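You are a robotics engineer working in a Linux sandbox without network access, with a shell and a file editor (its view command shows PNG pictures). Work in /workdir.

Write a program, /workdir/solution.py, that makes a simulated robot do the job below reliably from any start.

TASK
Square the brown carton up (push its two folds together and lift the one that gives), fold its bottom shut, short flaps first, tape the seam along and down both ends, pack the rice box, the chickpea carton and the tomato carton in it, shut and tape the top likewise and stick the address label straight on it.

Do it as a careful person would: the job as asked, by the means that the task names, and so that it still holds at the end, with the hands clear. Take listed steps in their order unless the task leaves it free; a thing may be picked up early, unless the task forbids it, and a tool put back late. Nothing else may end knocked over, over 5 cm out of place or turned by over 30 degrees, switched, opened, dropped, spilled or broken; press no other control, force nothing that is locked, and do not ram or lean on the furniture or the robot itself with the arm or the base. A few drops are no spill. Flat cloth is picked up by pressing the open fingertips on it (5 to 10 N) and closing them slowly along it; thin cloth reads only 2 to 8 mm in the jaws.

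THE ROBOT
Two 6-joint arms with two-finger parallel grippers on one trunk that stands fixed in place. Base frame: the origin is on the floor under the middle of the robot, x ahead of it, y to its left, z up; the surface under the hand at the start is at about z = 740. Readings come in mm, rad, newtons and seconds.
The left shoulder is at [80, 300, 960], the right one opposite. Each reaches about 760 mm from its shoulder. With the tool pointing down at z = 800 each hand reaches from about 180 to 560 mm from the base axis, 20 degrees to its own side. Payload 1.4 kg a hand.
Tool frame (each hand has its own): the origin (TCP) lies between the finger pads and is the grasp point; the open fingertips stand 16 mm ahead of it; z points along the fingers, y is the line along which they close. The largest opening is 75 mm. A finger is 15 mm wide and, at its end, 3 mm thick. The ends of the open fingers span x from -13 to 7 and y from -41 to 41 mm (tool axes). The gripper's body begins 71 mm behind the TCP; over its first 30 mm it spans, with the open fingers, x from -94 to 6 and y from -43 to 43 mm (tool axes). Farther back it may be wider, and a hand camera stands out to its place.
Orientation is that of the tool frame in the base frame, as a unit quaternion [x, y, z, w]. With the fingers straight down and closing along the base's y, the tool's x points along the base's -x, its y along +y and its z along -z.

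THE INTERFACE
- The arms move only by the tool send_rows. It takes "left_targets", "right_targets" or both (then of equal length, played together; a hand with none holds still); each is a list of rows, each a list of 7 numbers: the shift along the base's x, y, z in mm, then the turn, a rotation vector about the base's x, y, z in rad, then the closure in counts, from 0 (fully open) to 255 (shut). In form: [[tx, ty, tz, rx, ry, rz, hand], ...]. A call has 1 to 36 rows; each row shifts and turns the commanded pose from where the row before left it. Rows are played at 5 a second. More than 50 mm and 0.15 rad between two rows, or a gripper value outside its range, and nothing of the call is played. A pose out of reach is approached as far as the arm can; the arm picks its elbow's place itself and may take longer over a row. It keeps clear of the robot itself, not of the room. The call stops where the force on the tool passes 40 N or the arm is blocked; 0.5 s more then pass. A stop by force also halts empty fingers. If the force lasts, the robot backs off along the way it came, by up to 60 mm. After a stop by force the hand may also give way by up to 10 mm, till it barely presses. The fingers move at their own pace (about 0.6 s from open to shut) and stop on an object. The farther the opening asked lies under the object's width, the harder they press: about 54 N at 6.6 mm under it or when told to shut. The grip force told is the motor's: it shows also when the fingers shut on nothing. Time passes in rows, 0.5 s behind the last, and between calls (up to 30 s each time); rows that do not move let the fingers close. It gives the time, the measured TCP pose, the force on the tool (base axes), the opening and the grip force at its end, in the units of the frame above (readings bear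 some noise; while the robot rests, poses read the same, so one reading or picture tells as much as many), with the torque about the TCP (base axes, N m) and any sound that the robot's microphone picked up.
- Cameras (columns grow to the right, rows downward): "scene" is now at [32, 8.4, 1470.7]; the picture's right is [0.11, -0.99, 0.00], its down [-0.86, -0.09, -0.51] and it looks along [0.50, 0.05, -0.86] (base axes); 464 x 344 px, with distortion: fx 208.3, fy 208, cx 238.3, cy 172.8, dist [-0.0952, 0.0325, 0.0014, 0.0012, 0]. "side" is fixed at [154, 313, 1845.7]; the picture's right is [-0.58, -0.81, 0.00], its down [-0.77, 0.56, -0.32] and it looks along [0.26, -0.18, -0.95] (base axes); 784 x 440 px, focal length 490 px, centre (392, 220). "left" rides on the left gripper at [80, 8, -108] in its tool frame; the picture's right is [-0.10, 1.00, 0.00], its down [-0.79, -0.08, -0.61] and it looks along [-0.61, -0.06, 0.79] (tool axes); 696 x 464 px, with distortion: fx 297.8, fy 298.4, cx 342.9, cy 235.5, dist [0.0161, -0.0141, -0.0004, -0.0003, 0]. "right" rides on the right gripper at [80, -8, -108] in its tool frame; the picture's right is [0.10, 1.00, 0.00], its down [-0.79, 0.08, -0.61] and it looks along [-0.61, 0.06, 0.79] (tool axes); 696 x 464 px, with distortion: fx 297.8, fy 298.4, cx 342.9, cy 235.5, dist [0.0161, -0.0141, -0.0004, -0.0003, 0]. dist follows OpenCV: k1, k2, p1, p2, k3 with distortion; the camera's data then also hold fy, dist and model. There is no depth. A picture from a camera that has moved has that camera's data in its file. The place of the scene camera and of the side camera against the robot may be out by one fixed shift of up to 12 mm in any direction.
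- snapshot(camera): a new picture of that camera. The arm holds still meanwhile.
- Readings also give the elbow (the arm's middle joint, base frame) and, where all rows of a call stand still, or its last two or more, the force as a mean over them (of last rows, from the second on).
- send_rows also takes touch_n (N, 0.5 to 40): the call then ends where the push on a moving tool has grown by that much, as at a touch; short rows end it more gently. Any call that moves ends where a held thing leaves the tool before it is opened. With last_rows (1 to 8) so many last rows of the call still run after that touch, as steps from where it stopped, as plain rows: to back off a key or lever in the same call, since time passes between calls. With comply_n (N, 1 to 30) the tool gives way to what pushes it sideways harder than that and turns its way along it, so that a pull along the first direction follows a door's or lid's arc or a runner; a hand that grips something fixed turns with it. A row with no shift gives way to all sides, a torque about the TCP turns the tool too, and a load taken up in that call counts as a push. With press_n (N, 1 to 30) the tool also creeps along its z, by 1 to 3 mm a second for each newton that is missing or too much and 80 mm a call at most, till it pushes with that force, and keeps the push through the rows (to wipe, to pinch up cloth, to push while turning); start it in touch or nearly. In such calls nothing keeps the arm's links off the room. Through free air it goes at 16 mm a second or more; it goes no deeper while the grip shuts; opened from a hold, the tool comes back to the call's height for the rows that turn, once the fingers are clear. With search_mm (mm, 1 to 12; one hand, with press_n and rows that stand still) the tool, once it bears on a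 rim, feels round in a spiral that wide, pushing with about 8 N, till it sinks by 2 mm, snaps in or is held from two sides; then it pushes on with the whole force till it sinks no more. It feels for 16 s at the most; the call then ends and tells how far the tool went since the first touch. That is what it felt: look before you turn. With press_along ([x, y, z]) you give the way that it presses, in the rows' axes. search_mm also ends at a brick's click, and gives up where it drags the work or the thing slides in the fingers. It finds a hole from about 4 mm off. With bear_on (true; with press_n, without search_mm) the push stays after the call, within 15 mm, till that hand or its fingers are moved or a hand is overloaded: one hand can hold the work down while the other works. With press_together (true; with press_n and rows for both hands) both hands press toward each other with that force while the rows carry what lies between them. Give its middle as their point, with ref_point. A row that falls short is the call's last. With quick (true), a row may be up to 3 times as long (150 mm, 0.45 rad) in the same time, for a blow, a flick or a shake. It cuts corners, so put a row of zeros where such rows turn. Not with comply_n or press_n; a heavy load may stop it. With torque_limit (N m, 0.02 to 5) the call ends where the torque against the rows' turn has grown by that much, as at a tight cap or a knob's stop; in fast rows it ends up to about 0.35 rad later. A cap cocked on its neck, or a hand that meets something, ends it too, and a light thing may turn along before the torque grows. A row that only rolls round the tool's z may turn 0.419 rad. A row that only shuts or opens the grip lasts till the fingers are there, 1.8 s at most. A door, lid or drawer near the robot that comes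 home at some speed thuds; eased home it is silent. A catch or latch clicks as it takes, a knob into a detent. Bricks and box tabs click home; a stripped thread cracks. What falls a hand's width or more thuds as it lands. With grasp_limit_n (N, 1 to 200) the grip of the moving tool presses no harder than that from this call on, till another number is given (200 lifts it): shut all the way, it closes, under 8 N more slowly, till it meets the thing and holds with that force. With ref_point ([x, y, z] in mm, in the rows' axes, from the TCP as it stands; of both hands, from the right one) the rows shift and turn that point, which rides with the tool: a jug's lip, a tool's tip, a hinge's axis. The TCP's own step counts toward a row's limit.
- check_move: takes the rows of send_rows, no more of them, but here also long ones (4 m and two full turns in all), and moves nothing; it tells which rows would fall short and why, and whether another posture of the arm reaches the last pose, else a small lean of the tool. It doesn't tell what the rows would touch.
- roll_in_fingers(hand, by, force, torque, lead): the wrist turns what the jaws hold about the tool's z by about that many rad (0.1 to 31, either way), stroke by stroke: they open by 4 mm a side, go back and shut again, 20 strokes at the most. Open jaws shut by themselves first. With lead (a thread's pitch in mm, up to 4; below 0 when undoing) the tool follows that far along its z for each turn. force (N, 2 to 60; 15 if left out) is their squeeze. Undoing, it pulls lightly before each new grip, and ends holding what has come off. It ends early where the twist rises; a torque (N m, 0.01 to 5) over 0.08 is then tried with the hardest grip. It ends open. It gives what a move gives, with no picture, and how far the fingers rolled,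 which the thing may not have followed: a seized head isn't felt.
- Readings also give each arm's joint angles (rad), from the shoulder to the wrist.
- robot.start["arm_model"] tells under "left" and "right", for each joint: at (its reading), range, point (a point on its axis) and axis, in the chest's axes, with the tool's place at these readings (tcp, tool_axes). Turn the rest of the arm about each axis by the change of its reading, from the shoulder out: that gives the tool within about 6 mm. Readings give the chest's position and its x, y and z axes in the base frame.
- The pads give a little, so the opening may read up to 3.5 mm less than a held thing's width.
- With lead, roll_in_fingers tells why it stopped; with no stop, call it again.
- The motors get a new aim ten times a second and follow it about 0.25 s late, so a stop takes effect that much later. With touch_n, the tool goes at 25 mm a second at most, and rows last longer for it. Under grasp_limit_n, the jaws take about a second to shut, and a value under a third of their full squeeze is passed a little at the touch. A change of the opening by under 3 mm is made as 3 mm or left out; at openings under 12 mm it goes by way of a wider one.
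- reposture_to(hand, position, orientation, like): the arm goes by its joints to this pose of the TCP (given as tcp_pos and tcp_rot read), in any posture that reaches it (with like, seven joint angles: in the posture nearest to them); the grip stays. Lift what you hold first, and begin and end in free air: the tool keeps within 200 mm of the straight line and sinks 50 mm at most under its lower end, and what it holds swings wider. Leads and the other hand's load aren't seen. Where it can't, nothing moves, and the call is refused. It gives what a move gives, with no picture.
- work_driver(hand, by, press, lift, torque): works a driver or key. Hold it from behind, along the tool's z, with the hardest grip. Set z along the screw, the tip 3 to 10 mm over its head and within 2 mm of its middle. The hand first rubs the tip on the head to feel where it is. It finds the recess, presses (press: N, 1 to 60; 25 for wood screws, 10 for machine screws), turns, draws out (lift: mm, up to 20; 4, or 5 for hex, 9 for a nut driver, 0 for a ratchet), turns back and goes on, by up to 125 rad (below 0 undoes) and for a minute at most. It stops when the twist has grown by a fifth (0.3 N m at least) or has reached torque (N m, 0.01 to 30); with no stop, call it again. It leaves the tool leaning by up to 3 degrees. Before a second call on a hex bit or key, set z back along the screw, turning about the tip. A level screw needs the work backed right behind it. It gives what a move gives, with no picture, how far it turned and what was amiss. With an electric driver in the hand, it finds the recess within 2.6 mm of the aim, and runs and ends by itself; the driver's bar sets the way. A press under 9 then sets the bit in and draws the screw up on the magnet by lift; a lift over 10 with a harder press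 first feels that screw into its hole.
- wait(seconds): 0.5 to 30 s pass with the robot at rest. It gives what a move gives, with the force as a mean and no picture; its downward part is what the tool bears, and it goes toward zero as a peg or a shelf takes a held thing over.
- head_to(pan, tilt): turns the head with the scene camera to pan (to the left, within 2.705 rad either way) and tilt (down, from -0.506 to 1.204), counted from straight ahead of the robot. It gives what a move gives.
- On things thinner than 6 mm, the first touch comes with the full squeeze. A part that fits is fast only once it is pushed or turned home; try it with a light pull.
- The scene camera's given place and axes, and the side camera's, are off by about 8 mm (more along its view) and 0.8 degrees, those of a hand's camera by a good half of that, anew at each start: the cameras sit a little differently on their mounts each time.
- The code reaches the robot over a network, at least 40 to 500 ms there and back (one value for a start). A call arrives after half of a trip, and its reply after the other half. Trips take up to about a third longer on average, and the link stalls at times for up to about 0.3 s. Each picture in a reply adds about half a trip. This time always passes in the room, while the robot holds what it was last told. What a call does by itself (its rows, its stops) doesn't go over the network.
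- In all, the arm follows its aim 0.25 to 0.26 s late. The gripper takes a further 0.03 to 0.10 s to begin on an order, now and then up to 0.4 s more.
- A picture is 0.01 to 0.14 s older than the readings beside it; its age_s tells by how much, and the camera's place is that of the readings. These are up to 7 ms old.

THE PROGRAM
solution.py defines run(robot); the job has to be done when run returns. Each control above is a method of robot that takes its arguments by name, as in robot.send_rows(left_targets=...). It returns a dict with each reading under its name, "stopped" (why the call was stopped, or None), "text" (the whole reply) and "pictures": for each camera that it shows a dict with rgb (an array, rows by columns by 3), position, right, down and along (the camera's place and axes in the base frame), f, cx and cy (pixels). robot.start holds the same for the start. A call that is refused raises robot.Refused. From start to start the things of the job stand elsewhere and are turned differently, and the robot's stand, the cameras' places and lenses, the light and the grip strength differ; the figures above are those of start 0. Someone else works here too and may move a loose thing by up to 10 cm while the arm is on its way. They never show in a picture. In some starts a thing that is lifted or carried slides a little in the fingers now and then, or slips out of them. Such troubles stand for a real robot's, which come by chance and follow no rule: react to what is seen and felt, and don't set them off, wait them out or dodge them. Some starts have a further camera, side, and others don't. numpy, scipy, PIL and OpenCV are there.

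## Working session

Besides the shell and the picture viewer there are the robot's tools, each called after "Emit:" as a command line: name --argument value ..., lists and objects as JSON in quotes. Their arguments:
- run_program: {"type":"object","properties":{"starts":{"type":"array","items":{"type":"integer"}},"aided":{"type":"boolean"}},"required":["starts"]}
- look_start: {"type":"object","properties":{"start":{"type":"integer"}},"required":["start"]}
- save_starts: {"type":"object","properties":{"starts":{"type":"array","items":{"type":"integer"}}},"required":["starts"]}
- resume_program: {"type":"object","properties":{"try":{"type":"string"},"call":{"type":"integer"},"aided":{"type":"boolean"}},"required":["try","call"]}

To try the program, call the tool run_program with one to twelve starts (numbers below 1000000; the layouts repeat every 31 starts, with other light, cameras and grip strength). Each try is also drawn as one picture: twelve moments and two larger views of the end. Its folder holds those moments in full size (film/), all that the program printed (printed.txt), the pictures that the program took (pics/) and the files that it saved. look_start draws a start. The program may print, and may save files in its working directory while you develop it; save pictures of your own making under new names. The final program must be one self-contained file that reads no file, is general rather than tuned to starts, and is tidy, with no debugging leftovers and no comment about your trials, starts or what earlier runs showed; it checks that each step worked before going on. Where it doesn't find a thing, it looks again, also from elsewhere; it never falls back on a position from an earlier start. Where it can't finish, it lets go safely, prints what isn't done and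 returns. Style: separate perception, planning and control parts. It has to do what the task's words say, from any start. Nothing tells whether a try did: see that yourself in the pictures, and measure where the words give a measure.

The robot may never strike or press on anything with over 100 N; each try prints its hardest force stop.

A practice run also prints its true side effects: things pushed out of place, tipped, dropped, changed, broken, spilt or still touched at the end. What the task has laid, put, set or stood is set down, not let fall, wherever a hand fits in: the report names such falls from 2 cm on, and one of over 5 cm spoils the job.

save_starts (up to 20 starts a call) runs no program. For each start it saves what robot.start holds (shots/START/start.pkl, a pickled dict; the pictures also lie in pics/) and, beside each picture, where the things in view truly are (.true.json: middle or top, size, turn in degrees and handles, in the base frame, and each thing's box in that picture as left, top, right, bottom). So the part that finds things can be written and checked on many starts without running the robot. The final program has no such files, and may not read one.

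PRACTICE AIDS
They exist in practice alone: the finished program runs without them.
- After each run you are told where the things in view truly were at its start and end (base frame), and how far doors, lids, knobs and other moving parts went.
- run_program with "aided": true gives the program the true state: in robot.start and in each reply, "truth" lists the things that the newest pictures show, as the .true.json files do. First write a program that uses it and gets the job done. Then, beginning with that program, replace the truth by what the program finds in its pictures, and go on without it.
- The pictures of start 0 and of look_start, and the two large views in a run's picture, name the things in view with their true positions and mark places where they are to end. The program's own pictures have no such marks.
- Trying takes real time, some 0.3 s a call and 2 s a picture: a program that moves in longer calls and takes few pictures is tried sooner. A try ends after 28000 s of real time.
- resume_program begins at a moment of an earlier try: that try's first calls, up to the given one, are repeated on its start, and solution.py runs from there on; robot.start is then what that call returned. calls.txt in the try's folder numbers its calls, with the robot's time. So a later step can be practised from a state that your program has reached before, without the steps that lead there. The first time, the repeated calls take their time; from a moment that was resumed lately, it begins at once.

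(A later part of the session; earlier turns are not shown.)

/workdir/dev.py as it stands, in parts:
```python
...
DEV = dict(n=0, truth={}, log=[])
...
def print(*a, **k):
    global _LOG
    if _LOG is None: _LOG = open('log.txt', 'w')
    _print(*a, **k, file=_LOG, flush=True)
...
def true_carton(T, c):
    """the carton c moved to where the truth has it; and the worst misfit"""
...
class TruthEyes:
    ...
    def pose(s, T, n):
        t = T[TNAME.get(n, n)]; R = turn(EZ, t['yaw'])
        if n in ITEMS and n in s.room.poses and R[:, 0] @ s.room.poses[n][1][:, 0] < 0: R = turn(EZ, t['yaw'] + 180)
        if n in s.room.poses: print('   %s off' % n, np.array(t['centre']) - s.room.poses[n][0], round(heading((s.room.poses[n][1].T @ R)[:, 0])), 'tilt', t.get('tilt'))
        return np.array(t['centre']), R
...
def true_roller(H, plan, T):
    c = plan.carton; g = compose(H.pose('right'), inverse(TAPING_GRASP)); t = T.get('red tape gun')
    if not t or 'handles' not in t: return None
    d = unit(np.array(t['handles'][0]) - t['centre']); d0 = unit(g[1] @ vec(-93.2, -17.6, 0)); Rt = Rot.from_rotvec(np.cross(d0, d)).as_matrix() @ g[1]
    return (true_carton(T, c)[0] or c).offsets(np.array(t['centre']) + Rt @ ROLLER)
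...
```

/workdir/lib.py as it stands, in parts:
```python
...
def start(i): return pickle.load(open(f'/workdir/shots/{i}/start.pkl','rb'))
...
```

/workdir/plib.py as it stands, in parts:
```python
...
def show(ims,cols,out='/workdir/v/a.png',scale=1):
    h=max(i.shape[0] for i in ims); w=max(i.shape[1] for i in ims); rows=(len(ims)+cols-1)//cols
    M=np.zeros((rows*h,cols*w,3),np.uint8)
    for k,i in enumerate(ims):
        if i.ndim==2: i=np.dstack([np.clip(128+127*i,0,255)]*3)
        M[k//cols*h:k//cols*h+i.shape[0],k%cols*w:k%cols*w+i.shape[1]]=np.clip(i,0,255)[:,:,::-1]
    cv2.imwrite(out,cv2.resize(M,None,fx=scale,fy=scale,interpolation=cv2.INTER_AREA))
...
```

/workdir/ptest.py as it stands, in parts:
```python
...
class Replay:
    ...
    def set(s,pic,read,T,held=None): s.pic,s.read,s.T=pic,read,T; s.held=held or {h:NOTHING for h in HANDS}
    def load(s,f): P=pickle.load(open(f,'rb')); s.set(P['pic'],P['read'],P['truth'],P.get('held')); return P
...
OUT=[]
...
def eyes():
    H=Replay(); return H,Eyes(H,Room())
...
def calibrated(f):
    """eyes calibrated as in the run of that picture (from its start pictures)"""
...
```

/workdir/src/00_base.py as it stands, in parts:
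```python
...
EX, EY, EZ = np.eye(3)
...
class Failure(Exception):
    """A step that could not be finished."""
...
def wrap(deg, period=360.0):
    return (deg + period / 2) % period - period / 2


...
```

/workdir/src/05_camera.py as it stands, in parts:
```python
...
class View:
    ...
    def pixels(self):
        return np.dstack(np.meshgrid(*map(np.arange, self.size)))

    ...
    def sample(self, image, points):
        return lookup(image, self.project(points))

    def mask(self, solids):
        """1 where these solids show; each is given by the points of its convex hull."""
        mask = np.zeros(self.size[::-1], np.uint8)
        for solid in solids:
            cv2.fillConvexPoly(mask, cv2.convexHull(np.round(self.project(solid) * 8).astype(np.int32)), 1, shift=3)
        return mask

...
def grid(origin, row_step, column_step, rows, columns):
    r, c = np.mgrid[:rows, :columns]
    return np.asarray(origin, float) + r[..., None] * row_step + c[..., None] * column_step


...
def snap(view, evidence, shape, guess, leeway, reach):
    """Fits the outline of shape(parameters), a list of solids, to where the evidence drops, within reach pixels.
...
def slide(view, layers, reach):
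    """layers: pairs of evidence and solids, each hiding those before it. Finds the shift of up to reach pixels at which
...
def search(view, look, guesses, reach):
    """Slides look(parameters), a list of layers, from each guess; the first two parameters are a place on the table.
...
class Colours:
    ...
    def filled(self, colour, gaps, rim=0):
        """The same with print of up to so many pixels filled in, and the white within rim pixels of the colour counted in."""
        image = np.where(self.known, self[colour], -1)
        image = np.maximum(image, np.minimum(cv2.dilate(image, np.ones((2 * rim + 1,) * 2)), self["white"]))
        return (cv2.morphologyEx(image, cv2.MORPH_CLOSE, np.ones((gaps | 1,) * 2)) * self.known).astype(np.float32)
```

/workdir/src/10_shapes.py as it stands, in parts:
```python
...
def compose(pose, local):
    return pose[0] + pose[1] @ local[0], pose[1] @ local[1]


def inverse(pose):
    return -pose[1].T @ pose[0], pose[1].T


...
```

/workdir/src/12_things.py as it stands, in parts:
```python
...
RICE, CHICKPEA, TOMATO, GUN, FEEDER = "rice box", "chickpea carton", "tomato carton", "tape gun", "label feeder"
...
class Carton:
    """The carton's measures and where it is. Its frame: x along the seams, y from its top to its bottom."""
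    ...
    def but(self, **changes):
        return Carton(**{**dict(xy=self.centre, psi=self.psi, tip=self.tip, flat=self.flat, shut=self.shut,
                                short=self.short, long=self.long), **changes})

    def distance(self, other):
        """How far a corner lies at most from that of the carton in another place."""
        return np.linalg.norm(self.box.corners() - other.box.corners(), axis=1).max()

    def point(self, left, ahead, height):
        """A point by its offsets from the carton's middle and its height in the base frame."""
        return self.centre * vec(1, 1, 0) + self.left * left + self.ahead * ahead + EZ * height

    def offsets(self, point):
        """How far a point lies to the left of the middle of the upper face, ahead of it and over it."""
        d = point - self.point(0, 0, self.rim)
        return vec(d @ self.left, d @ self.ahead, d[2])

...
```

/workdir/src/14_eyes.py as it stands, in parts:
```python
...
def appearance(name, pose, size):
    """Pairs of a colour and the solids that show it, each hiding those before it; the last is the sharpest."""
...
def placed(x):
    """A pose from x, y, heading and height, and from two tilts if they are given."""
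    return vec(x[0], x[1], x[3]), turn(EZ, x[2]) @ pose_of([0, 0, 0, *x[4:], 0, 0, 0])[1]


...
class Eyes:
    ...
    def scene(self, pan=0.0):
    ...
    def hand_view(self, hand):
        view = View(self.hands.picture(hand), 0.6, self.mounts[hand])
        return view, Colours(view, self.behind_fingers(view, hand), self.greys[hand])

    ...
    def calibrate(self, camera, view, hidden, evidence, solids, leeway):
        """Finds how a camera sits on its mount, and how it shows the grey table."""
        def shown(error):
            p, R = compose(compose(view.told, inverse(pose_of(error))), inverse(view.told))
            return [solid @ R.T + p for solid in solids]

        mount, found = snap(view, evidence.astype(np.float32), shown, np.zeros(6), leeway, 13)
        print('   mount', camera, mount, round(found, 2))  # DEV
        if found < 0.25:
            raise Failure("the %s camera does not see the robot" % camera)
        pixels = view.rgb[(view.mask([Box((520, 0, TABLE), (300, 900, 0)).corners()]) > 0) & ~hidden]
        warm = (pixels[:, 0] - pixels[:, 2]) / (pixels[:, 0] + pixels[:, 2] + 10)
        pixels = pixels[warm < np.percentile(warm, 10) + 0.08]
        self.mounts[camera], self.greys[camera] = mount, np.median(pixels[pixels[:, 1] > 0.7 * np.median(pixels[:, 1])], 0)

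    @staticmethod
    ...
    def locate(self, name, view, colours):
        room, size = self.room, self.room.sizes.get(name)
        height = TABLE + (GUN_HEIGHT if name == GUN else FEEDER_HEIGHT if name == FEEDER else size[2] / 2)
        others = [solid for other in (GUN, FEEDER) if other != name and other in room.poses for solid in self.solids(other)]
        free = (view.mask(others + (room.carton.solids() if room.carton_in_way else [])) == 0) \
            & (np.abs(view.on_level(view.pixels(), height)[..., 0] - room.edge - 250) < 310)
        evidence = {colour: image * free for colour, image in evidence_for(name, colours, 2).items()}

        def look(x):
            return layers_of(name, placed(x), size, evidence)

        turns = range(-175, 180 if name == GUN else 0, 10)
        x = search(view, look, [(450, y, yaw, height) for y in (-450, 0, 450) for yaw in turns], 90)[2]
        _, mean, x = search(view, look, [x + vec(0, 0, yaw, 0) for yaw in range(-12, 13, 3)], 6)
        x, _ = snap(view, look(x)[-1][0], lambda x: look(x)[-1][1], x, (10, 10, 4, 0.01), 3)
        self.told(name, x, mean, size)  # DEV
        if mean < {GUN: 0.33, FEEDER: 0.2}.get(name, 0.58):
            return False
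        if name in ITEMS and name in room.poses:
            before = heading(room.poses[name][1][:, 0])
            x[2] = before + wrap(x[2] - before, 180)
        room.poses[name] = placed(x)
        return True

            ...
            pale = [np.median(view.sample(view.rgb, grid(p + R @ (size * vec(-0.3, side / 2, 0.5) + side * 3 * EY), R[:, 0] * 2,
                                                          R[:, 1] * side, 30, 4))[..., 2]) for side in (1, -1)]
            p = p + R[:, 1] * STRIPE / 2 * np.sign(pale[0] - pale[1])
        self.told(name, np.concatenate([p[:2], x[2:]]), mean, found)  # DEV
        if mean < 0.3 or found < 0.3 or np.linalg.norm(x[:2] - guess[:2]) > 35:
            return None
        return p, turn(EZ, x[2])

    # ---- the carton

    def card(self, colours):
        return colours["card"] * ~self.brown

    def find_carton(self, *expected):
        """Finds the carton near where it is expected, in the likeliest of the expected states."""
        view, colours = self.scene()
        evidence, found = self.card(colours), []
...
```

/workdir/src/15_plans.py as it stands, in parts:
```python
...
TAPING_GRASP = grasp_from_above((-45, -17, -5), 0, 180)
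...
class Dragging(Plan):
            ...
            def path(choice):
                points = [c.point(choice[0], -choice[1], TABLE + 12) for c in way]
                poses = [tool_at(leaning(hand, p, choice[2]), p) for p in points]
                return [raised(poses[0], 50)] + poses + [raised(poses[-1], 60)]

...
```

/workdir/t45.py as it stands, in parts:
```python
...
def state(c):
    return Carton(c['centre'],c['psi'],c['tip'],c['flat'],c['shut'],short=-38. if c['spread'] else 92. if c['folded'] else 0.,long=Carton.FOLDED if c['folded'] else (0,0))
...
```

View /workdir/v/a.png

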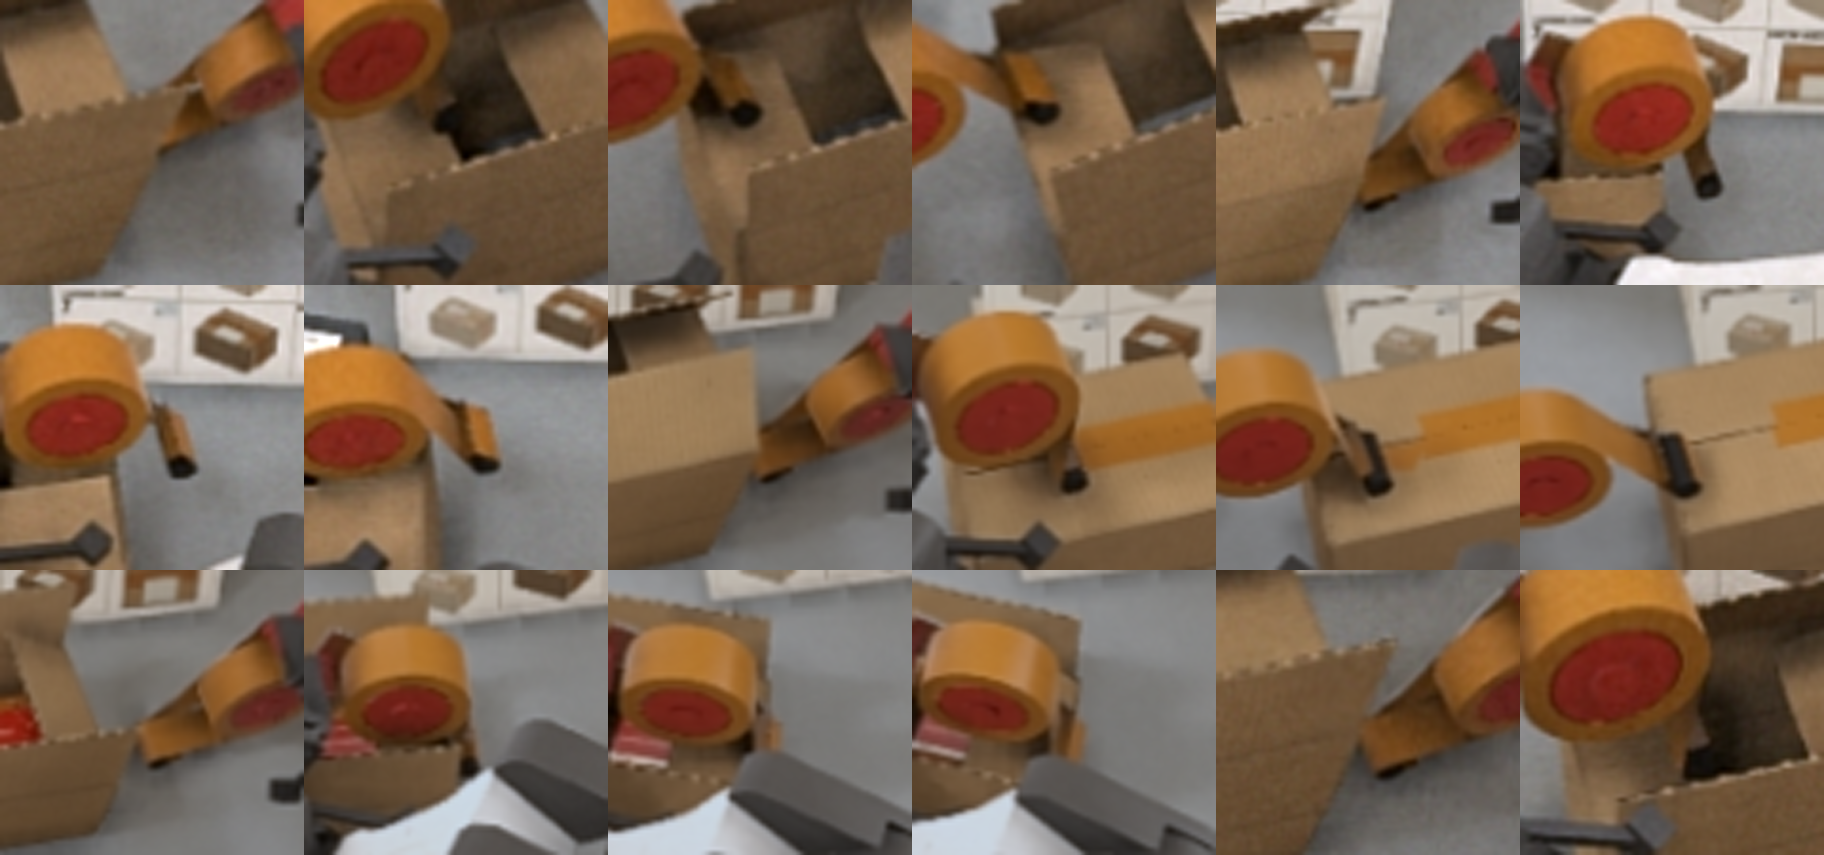

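```bash
cd /workdir && ls runs/056_start111/p3[2-6]*.jpg | xargs -n1 basename | tr '\n' ' '; sed -n '/MARK.*step 14/,/MARK.*step 15/p' runs/056_start111/log.txt | cut -c1-170 | head -40; ls runs/055*/p*.jpg runs/054*/p*.jpg| xargs -n1 basename | tr '\n' ' '; python3 - <<'E'
import glob,cv2,sys
sys.path.insert(0,'/workdir')
from plib import *
fs=sorted(glob.glob('/workdir/runs/056_start111/p3[2-3]*.jpg'))[2:8]+sorted(glob.glob('/workdir/runs/054*/p*.jpg'))[-5:]+sorted(glob.glob('/workdir/runs/055*/p*.jpg'))[-1:]
print(fs)
show([cv2.resize(cv2.imread(f)[:,:,::-1],(464,310)) for f in fs],4)
E
```

```text
p320_scene.jpg p321_scene.jpg p322_scene.jpg p324_left.jpg p326_left.jpg p331_left.jpg p332_scene.jpg p335_left.jpg p337_scene.jpg p346_scene.jpg p367_scene.jpg p368_scene.jpg === MARK 321 step 14 stick the label on t 798
322 picture scene
   label feeder off [17. 39.  0.] -13 tilt 0
    plan Labelling 0.87
323 t802.4 | l [409 336 855] e[-2.  1.8 -0.6] r[0 0 0] F[0 -1 1] o25.9 
324 picture left
   label feeder off [0. 0. 0.] 0 tilt 0
325 t804.6 | l [434 331 825] e[-1.1 -1.1 -0.1] r[0 0 0] F[-1 -1 0] o25.9 
326 picture left
   label feeder off [0. 0. 0.] 0 tilt 0
327 t806.9 | l [468 323 825] e[1.7 -2. -0.3] r[0 0 -1] F[-4 0 2] o25.9 
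328 t809.2 | l [468 323 825] e[9.3 -3.9 12.7] r[-1 -4 -2] F[-8 4 8] o0.0 
329 t811.0 | l [468 323 850] e[3.1 -1.6 0.6] r[0 0 -1] F[0 0 -1] o0.4 
330 t813.1 | l [468 323 915] e[2.5 -1.2 -2.2] r[0 0 0] F[0 0 0] o0.4 
331 picture left
332 picture scene
333 t818.3 | l [408 191 952] e[2.3 -0.2 0.4] r[0 0 0] F[-1 -1 0] o0.4 
334 t820.0 | l [407 178 922] e[-0.8 -0.4 -0.1] r[0 0 0] F[-1 -1 0] o0.4 
335 picture left
336 t823.6 | l [408 191 858] e[2.4 -0.4 1.3] r[0 0 0] F[2 0 0] o0.4 
337 picture scene
338 t830.1 | r [398 93 899] e[3. -2.9 1.5] r[0 0 0] F[-1 -3 -1] o0.0 
339 t831.4 | r [398 93 879] e[-0.6 0.  4.5] r[0 0 0] F[0 -4 11] o0.0 
340 t832.6 | r [397 93 884] e[0. 0. 0.] r[0 0 0] F[-1 -2 1] o0.0 TOUCH1r
341 t833.9 | r [391 85 875] e[2.8 6.4 6.7] r[1 -1 0] F[1 -2 9] o0.0 
342 t835.8 | l [408 191 858] e[1.6 -0.4 1. ] r[0 0 0] F[0 -1 0] o14.4 
343 t838.2 | l [410 221 860] e[3.4 -1.1 1.4] r[0 0 0] F[-1 -1 0] o14.4 
344 t839.9 | l [413 271 892] e[1.5 -0.2 0.2] r[0 0 0] F[-1 1 0] o14.4 
345 t843.6 | l [230 520 990] e[1. 1.2 1.6] r[0 0 0] F[0 0 0] o14.4 
346 picture scene
347 t845.3 | r [398 93 906] e[-0.7 1.6 -2.4] r[0 0 0] F[-1 0 0] o0.0 
348 t846.5 | r [419 85 896] e[-0.3 2.2 -1.3] r[0 0 0] F[-1 -1 -2] o0.0 
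349 t848.3 | r [419 85 872] e[0.7 4.8 1.3] r[1 -1 0] F[0 2 1] o0.0 
350 t849.6 | r [420 90 895] e[0.5 3.3 -3.4] r[0 0 0] F[0 0 0] o0.0 
351 t851.0 | r [375 88 896] e[3.8 3.9 -1.8] r[0 -1 0] F[3 1 1] o0.0 
352 t852.3 | r [383 92 894] e[0. 0. 0.] r[0 0 0] F[0 -2 0] o0.0 TOUCH1r
353 t853.6 | r [383 92 916] e[-2.6 0.2 -1. ] r[0 1 0] F[-2 -1 0] o0.0 
354 t855.0 | r [378 130 896] e[0.4 -1.  3.6] r[0 0 0] F[0 -3 1] o0.0 
355 t856.4 | r [382 131 899] e[0. 0. 0.] r[0 0 0] F[0 -2 1] o0.0 TOUCH1r
356 t857.6 | r [382 131 921] e[-2.2 -1.2 -2.6] r[-1 1 0] F[-1 -1 -1] o0.0 
p348_side.jpg p349_left.jpg p351_side.jpg p352_left.jpg p354_side.jpg p355_left.jpg p357_side.jpg p358_left.jpg p360_side.jpg p361_left.jpg p364_right.jpg p365_side.jpg p366_left.jpg p368_side.jpg p369_right.jpg p371_side.jpg p372_right.jpg p374_side.jpg p375_right.jpg p377_side.jpg p378_right.jpg p380_side.jpg p381_right.jpg p384_side.jpg p385_right.jpg p388_side.jpg p389_left.jpg p391_side.jpg p392_left.jpg p394_side.jpg p395_left.jpg p397_side.jpg p398_left.jpg p399_right.jpg p402_side.jpg p403_right.jpg p405_side.jpg p406_right.jpg p408_side.jpg p409_scene.jpg ['/workdir/runs/056_start111/p322_scene.jpg', '/workdir/runs/056_start111/p324_left.jpg', '/workdir/runs/056_start111/p326_left.jpg', '/workdir/runs/056_start111/p331_left.jpg', '/workdir/runs/056_start111/p332_scene.jpg', '/workdir/runs/056_start111/p335_left.jpg', '/workdir/runs/054_start20/p375_right.jpg', '/workdir/runs/054_start20/p377_side.jpg', '/workdir/runs/054_start20/p378_right.jpg', '/workdir/runs/054_start20/p380_side.jpg', '/workdir/runs/054_start20/p381_right.jpg', '/workdir/runs/055_start20/p409_scene.jpg']
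```

View /workdir/v/a.png

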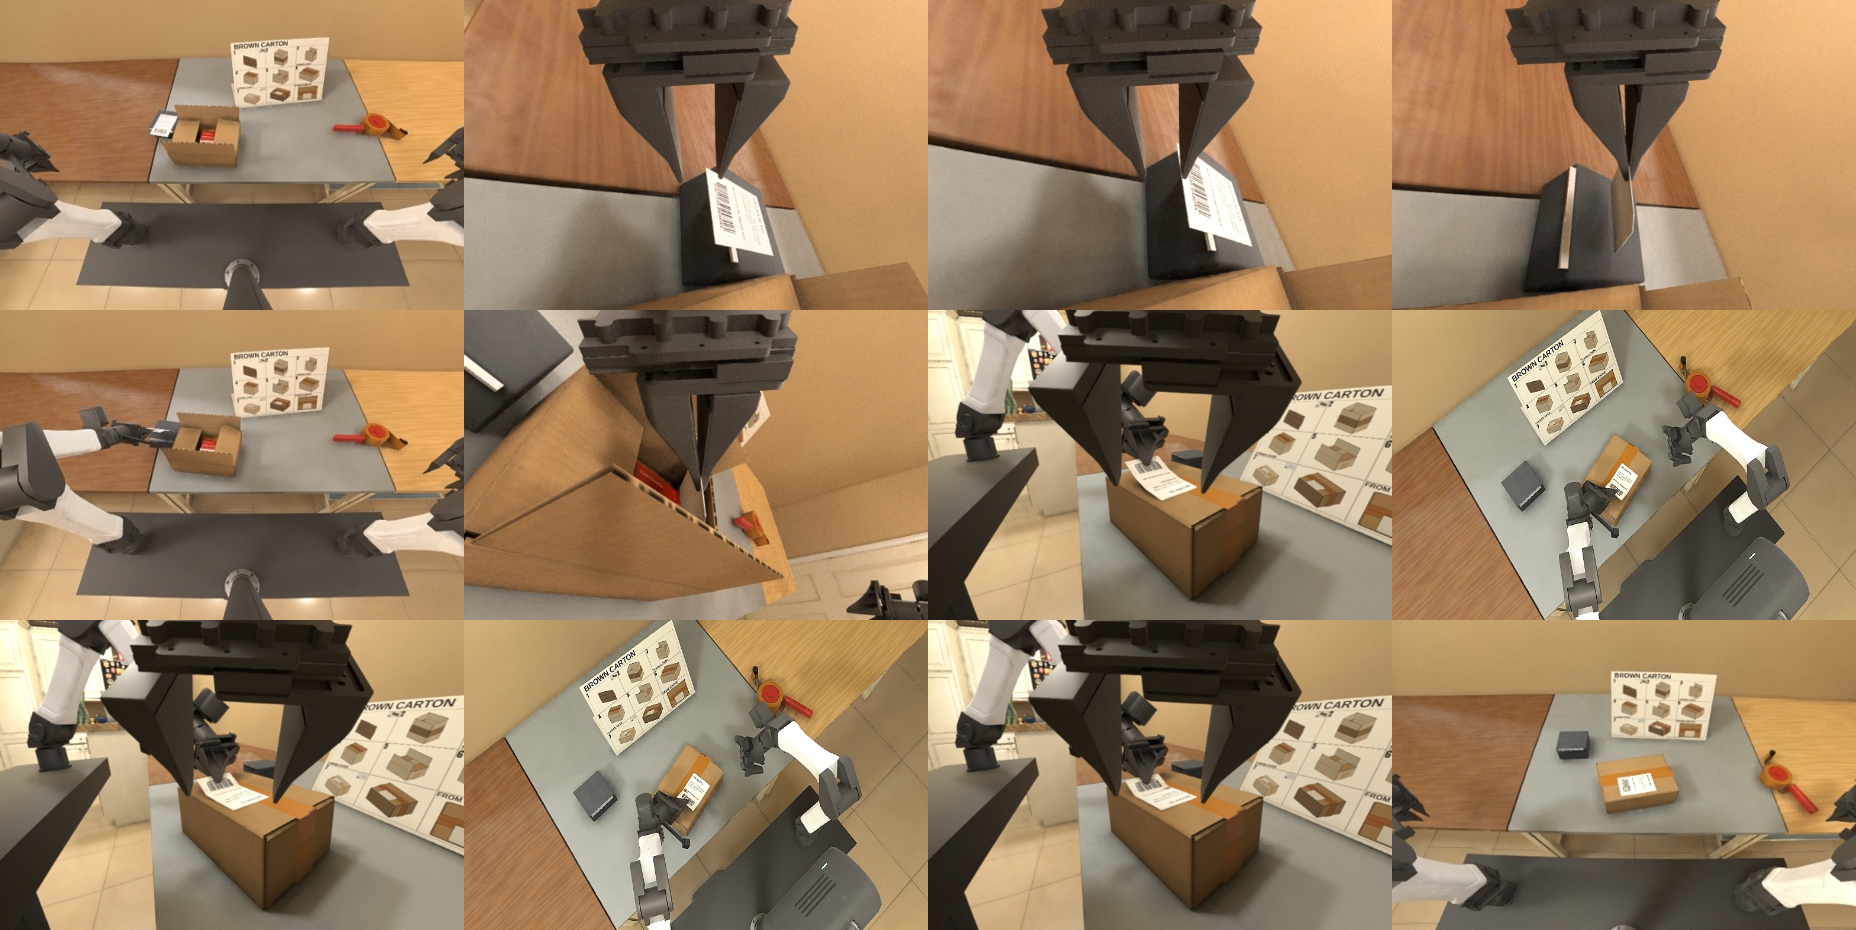

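```bash
cd /workdir && python3 - <<'E'
p='src/14_eyes.py'; s=open(p).read()
s=s.replace('''        if found < 0.25:
            raise Failure("the %s camera does not see the robot" % camera)
''','')
s=s.replace('''        self.mounts[camera], self.greys[camera] = mount, np.median(pixels[pixels[:, 1] > 0.7 * np.median(pixels[:, 1])], 0)
''','''        self.greys[camera] = np.median(pixels[pixels[:, 1] > 0.7 * np.median(pixels[:, 1])], 0)
        self.mounts[camera] = mount if found > 0.25 else np.zeros(6)
''')
s=s.replace("{GUN: 0.33, FEEDER: 0.2}.get(name, 0.58)","{GUN: 0.3, FEEDER: 0.45}.get(name, 0.55)")
a=s.index('    # ---- the carton')
s=s[:a]+'''    def share(self, hand, colour, solid):
        """How much of a solid shows a colour to a hand's camera."""
        view, colours = self.hand_view(hand)
        return np.sum((colours.filled(colour, 5) > 0) * view.mask([solid])) / max(view.mask([solid]).sum(), 1)

    # ---- the carton

    def card(self, view, colours):
        things = view.mask([solid for name in self.room.poses for solid in self.solids(name)])
        return colours["card"] * (~self.brown & (things == 0))

    def fit_carton(self, view, evidence, carton, reach=45):
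        """The carton where it shows best near its expected place: the evidence for it, whether it is plain, and the carton."""
        def solids(x):
            return carton.but(xy=x[:2], psi=x[2]).solids(x[3])

        skews = (0, 18) if carton.tip == 0 and not carton.flat else (0,)
        guesses = [(*carton.centre[:2], carton.psi + yaw * reach / 45, skew) for yaw in (0, -9, 9, -20, 20) for skew in skews]
        x = search(view, lambda x: [(evidence, solids(x))], guesses, reach)[2]
        x, found = snap(view, evidence, solids, x, (10, 10, 4, max(skews) + 0.01), 6)
        score, mean, _ = slide(view, [(evidence, solids(x))], 0)
        self.told_carton(carton.but(xy=x[:2], psi=x[2]), x, score, mean, found)  # DEV
        return score, mean > 0.45 and found > 0.35, carton.but(xy=x[:2], psi=x[2])

    def find_carton(self, *states):
        """Finds the carton in the likeliest of these states. Gives the number of that one, or None if it does not show."""
        view, colours = self.scene()
        evidence = self.card(view, colours)
        fits = [self.fit_carton(view, evidence, state) for state in states or [self.room.carton]]
        best = int(np.argmax([score for score, _, _ in fits]))
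        if not fits[best][1]:
            return None
        self.room.carton = fits[best][2]
        return best

    def carton_moved(self):
        """Whether the carton, which the arms may hide in part, is clearly elsewhere than it was seen before."""
        view, colours = self.scene()
        evidence, before = self.card(view, colours), self.room.carton
        there = self.fit_carton(view, evidence, before, 0)
        score, _, now = self.fit_carton(view, evidence, before)
        return now.distance(before) > 14 and (score > there[0] + 0.05 * abs(score) or there[1] and there[2].distance(before) > 14)

    def find_roller(self, carton, centre):
        """The carton, and how far ahead of its seam the gun's roller is, by the black end that it turns to the camera."""
        view, colours = self.scene()
        _, plain, seen = self.fit_carton(view, self.card(view, colours), carton, 5)
        carton = seen if plain else carton

        def arc(radius, angles):
            return [(carton.left * np.sin(a) - EZ * np.cos(a)) * radius - carton.ahead * 26 for a in np.radians(angles)]

        places = grid(centre - carton.left * 18 - carton.ahead * 30, carton.left * 1.5, carton.ahead * 1.5, 25, 41)
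        light = np.log(view.rgb[..., 0] + 8)
        black, beside = ([view.sample(light, places + d) for d in points] for points in (
            arc(6, (-70, -25, 25, 70)), arc(21, (-60, -30, 0, 30, 60))))
        contrast = cv2.GaussianBlur(np.mean(beside, 0) - np.mean(black, 0), (5, 5), 0) * (1 - 0.25 * np.linspace(-1, 1, 41) ** 2)
        best = np.unravel_index(np.argmax(contrast), contrast.shape)
        self.told_roller(carton, places[best], contrast[best])  # DEV
        return carton, carton.offsets(places[best])[1] if contrast[best] > 0.35 else None

    def taped_share(self):
        """How much of the upper seam has tape on both its sides."""
        view, colours = self.scene()
        c = self.room.carton
        r, _, b = np.moveaxis(view.sample(view.rgb, grid(c.point(-108, -60, c.rim), c.left * 4, c.ahead * 3, 55, 41))
                              / self.greys["scene"], -1, 0)
        warm = (r - b) / (r + b + 0.08)
        return np.mean(warm[:, 17:24].mean(1) > np.median(warm[:, [0, 1, 39, 40]]) + 0.13)

    def find_label(self):
        """The label's offsets on the carton's top and its angle to the seam, or None if it is not there."""
        view, colours = self.scene()
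        c, white = self.room.carton, colours.filled("white", 5)

        def solids(x):
            return appearance(FEEDER, placed([*x, c.rim]), None)[-1][1]

        white = np.where(view.mask(c.solids()) > 0, white, -1).astype(np.float32)
        _, mean, x = search(view, lambda x: [(white, solids(x))], [(*c.centre[:2], c.psi + yaw) for yaw in range(0, 180, 10)], 30)
        x, _ = snap(view, white, solids, x, (10, 10, 6), 3)
        found = np.append(c.offsets(np.append(x[:2], 0))[:2], wrap(x[2] - c.psi - 90, 180))
        print('   label', found, round(mean, 2))  # DEV
        return found if mean > 0.4 else None
'''
open(p,'w').write(s)
E
sed -i 's/^Eyes.told_carton=.*/Eyes.told_carton=Eyes.told_roller=lambda s,*a:OUT.append(a)/' ptest.py
cat > t46.py <<'E'
from ptest import *
exec(open('t45.py').read().split('def state')[1].split('for f in')[0].join(['def state','']))
exec(open('/workdir/dev.py').read().split("def true_roller")[1].split("def roller")[0].join(["def true_roller",""]))
I=pickle.load(open('v/idx.pkl','rb')); ims=[]
class PL: pass
for f in sorted(I['scene','roller']+I['scene',None]):
    H,E=calibrated(f); P=H.load(f)
    if not len(H.held['right']): continue
    c=state(P['room']['carton']); c=true_carton(H.T,c)[0] or c; pl=PL(); pl.carton=c; tr=true_roller(H,pl,H.T)
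    g=compose(H.pose('right'),inverse(TAPING_GRASP)); nose=np.degrees(np.arctan2(-g[1][:,0]@c.left,-g[1][2,0]))
    OUT.clear(); at=c.point(tr[0]+5,tr[1]-10,c.rim+tr[2]); E.find_roller(c,at); c2,p,k=OUT[-1]
    print(f[18:-10],'nose %d'%nose,'true',tr,'err',c.offsets(p)-tr,'%.2f'%k,'carton',(c2.centre-c.centre)[:2],'rel %.1f'%(c2.offsets(p)[1]-tr[1]))
for f in I['scene','carton']:
    H,E=calibrated(f); P=H.load(f); c=state(P['room']['carton'])
    if (c.tip,c.shut) in((90,1),(270,2)): E.room.carton=c; print(f[18:-10],E.find_carton(),'taped %.2f'%E.taped_share())
P=pic('055',409); H,E=eyes(); s=start(20); H.set(s['pictures']['scene'],s,{}); E.scene(); E.pan=0.
H.set(P['pic'],P.get('read') or s,P['truth']); E.room.carton=true_carton(H.T,Carton((450,20),89,270,shut=2))[0]; E.find_label(); print(E.taped_share(),H.T['address label']['yaw']-E.room.carton.psi,E.room.carton.offsets(np.array(H.T['address label']['centre'])))
E
python3 t46.py
```

```text
start100/p124 nose -19 true [-215.3   57.2 -173.4] err [-13.1  -5.9   0. ] 0.21 carton [37.1  1.8] rel -37.1
start100/p141 nose 55 true [39.7 23.5  3.3] err [-12.9 -26.6   0. ] 1.29 carton [5.6 5.7] rel -34.0
start100/p143 nose 71 true [85.8 29.3  0.3] err [-5.5  3.5  0. ] 1.14 carton [0. 0.] rel 3.5
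start100/p145 nose 91 true [107.1  29.9   4.4] err [-2.1  3.7  0. ] 1.08 carton [11.3 -4.2] rel -1.9
start109/p113 nose -20 true [-205.6    6.1 -175. ] err [3.1 0.7 0. ] 0.76 carton [15.6 -7.1] rel -31.9
start109/p130 nose 53 true [-157.     5.8   -8.9] err [-5.5  2.   0. ] 1.03 carton [0. 0.] rel 2.0
start109/p132 nose 68 true [-176.1   39.4   -4.7] err [-4.  2.  0.] 1.22 carton [0. 0.] rel 2.0
start109/p134 nose 80 true [-172.2   40.2   -5.3] err [-2.5  2.   0. ] 1.16 carton [0. 0.] rel 2.0
start111/p127 nose -18 true [-210.8    8.2 -174.7] err [ 5.  -5.5  0. ] 0.55 carton [-1.1 -4. ] rel -4.7
start111/p144 nose 60 true [ 28.6 -20.1  12.3] err [-3.4  2.9  0. ] 1.16 carton [7.9 4. ] rel -7.2
start111/p146 nose 78 true [ 73.8 -26.7  12. ] err [-3.3  3.   0. ] 1.19 carton [16.7  1.5] rel -18.0
start111/p148 nose 97 true [112.2 -30.7  11.7] err [-2.2  2.2  0. ] 1.20 carton [0.5 3.3] rel 4.0
start111/p282 nose -17 true [-213.7    6.7  -91.3] err [ 3.5 -5.5  0. ] 0.65 carton [ 0.7 -0.8] rel -6.0
start111/p299 nose 60 true [-138.8  -27.7  -11.7] err [-1.   0.5  0. ] 1.18 carton [0. 0.] rel 0.5
start111/p301 nose 65 true [-130.9   -0.2    4.3] err [ 12.5 -28.    0. ] 0.47 carton [0. 0.] rel -28.0
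start111/p303 nose 66 true [-130.9    0.4    4.3] err [ 20. -34.   0.] 0.40 carton [0. 0.] rel -34.0
start98/p113 nose -19 true [-216.1    2.1 -174. ] err [-1. -1.  0.] 0.86 carton [ 3.6 -3.4] rel -4.4
start98/p130 nose 54 true [49.4 -1.6  8.8] err [-10.1   1.9   0. ] 1.27 carton [28.3 10.1] rel -28.2
start98/p132 nose 72 true [93.6 -6.8  1.4] err [ 0.4 11.   0. ] 1.16 carton [29.   3.6] rel -18.4
start98/p134 nose 94 true [129.4 -10.2   5.9] err [-2.4  4.4  0. ] 1.15 carton [14.7  2. ] rel -22.4
start111/p165 0 taped 0.62
start111/p169 0 taped 0.62
start111/p173 0 taped 0.58
start111/p176 0 taped 0.60
start111/p320 0 taped 0.27
start111/p367 0 taped 0.31
   mount scene [ 9.2 -7.4  0.3  0.5  0.5 -0.9] 0.98Traceback (most recent call last):
  File "/workdir/t46.py", line 17, in <module>
    H.set(P['pic'],P.get('read') or s,P['truth']); E.room.carton=true_carton(H.T,Carton((450,20),89,270,shut=2))[0]; E.find_label(); print(E.taped_share(),H.T['address label']['yaw']-E.room.carton.psi,E.room.carton.offsets(np.array(H.T['address label']['centre'])))
                                                                                                                     ~~~~~~~~~~~~^^
  File "/workdir/src/14_eyes.py", line 279, in find_label
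    white = np.where(view.mask(c.solids()) > 0, white, -1).astype(np.float32)
                               ^^^^^^^^
AttributeError: 'NoneType' object has no attribute 'solids'
```

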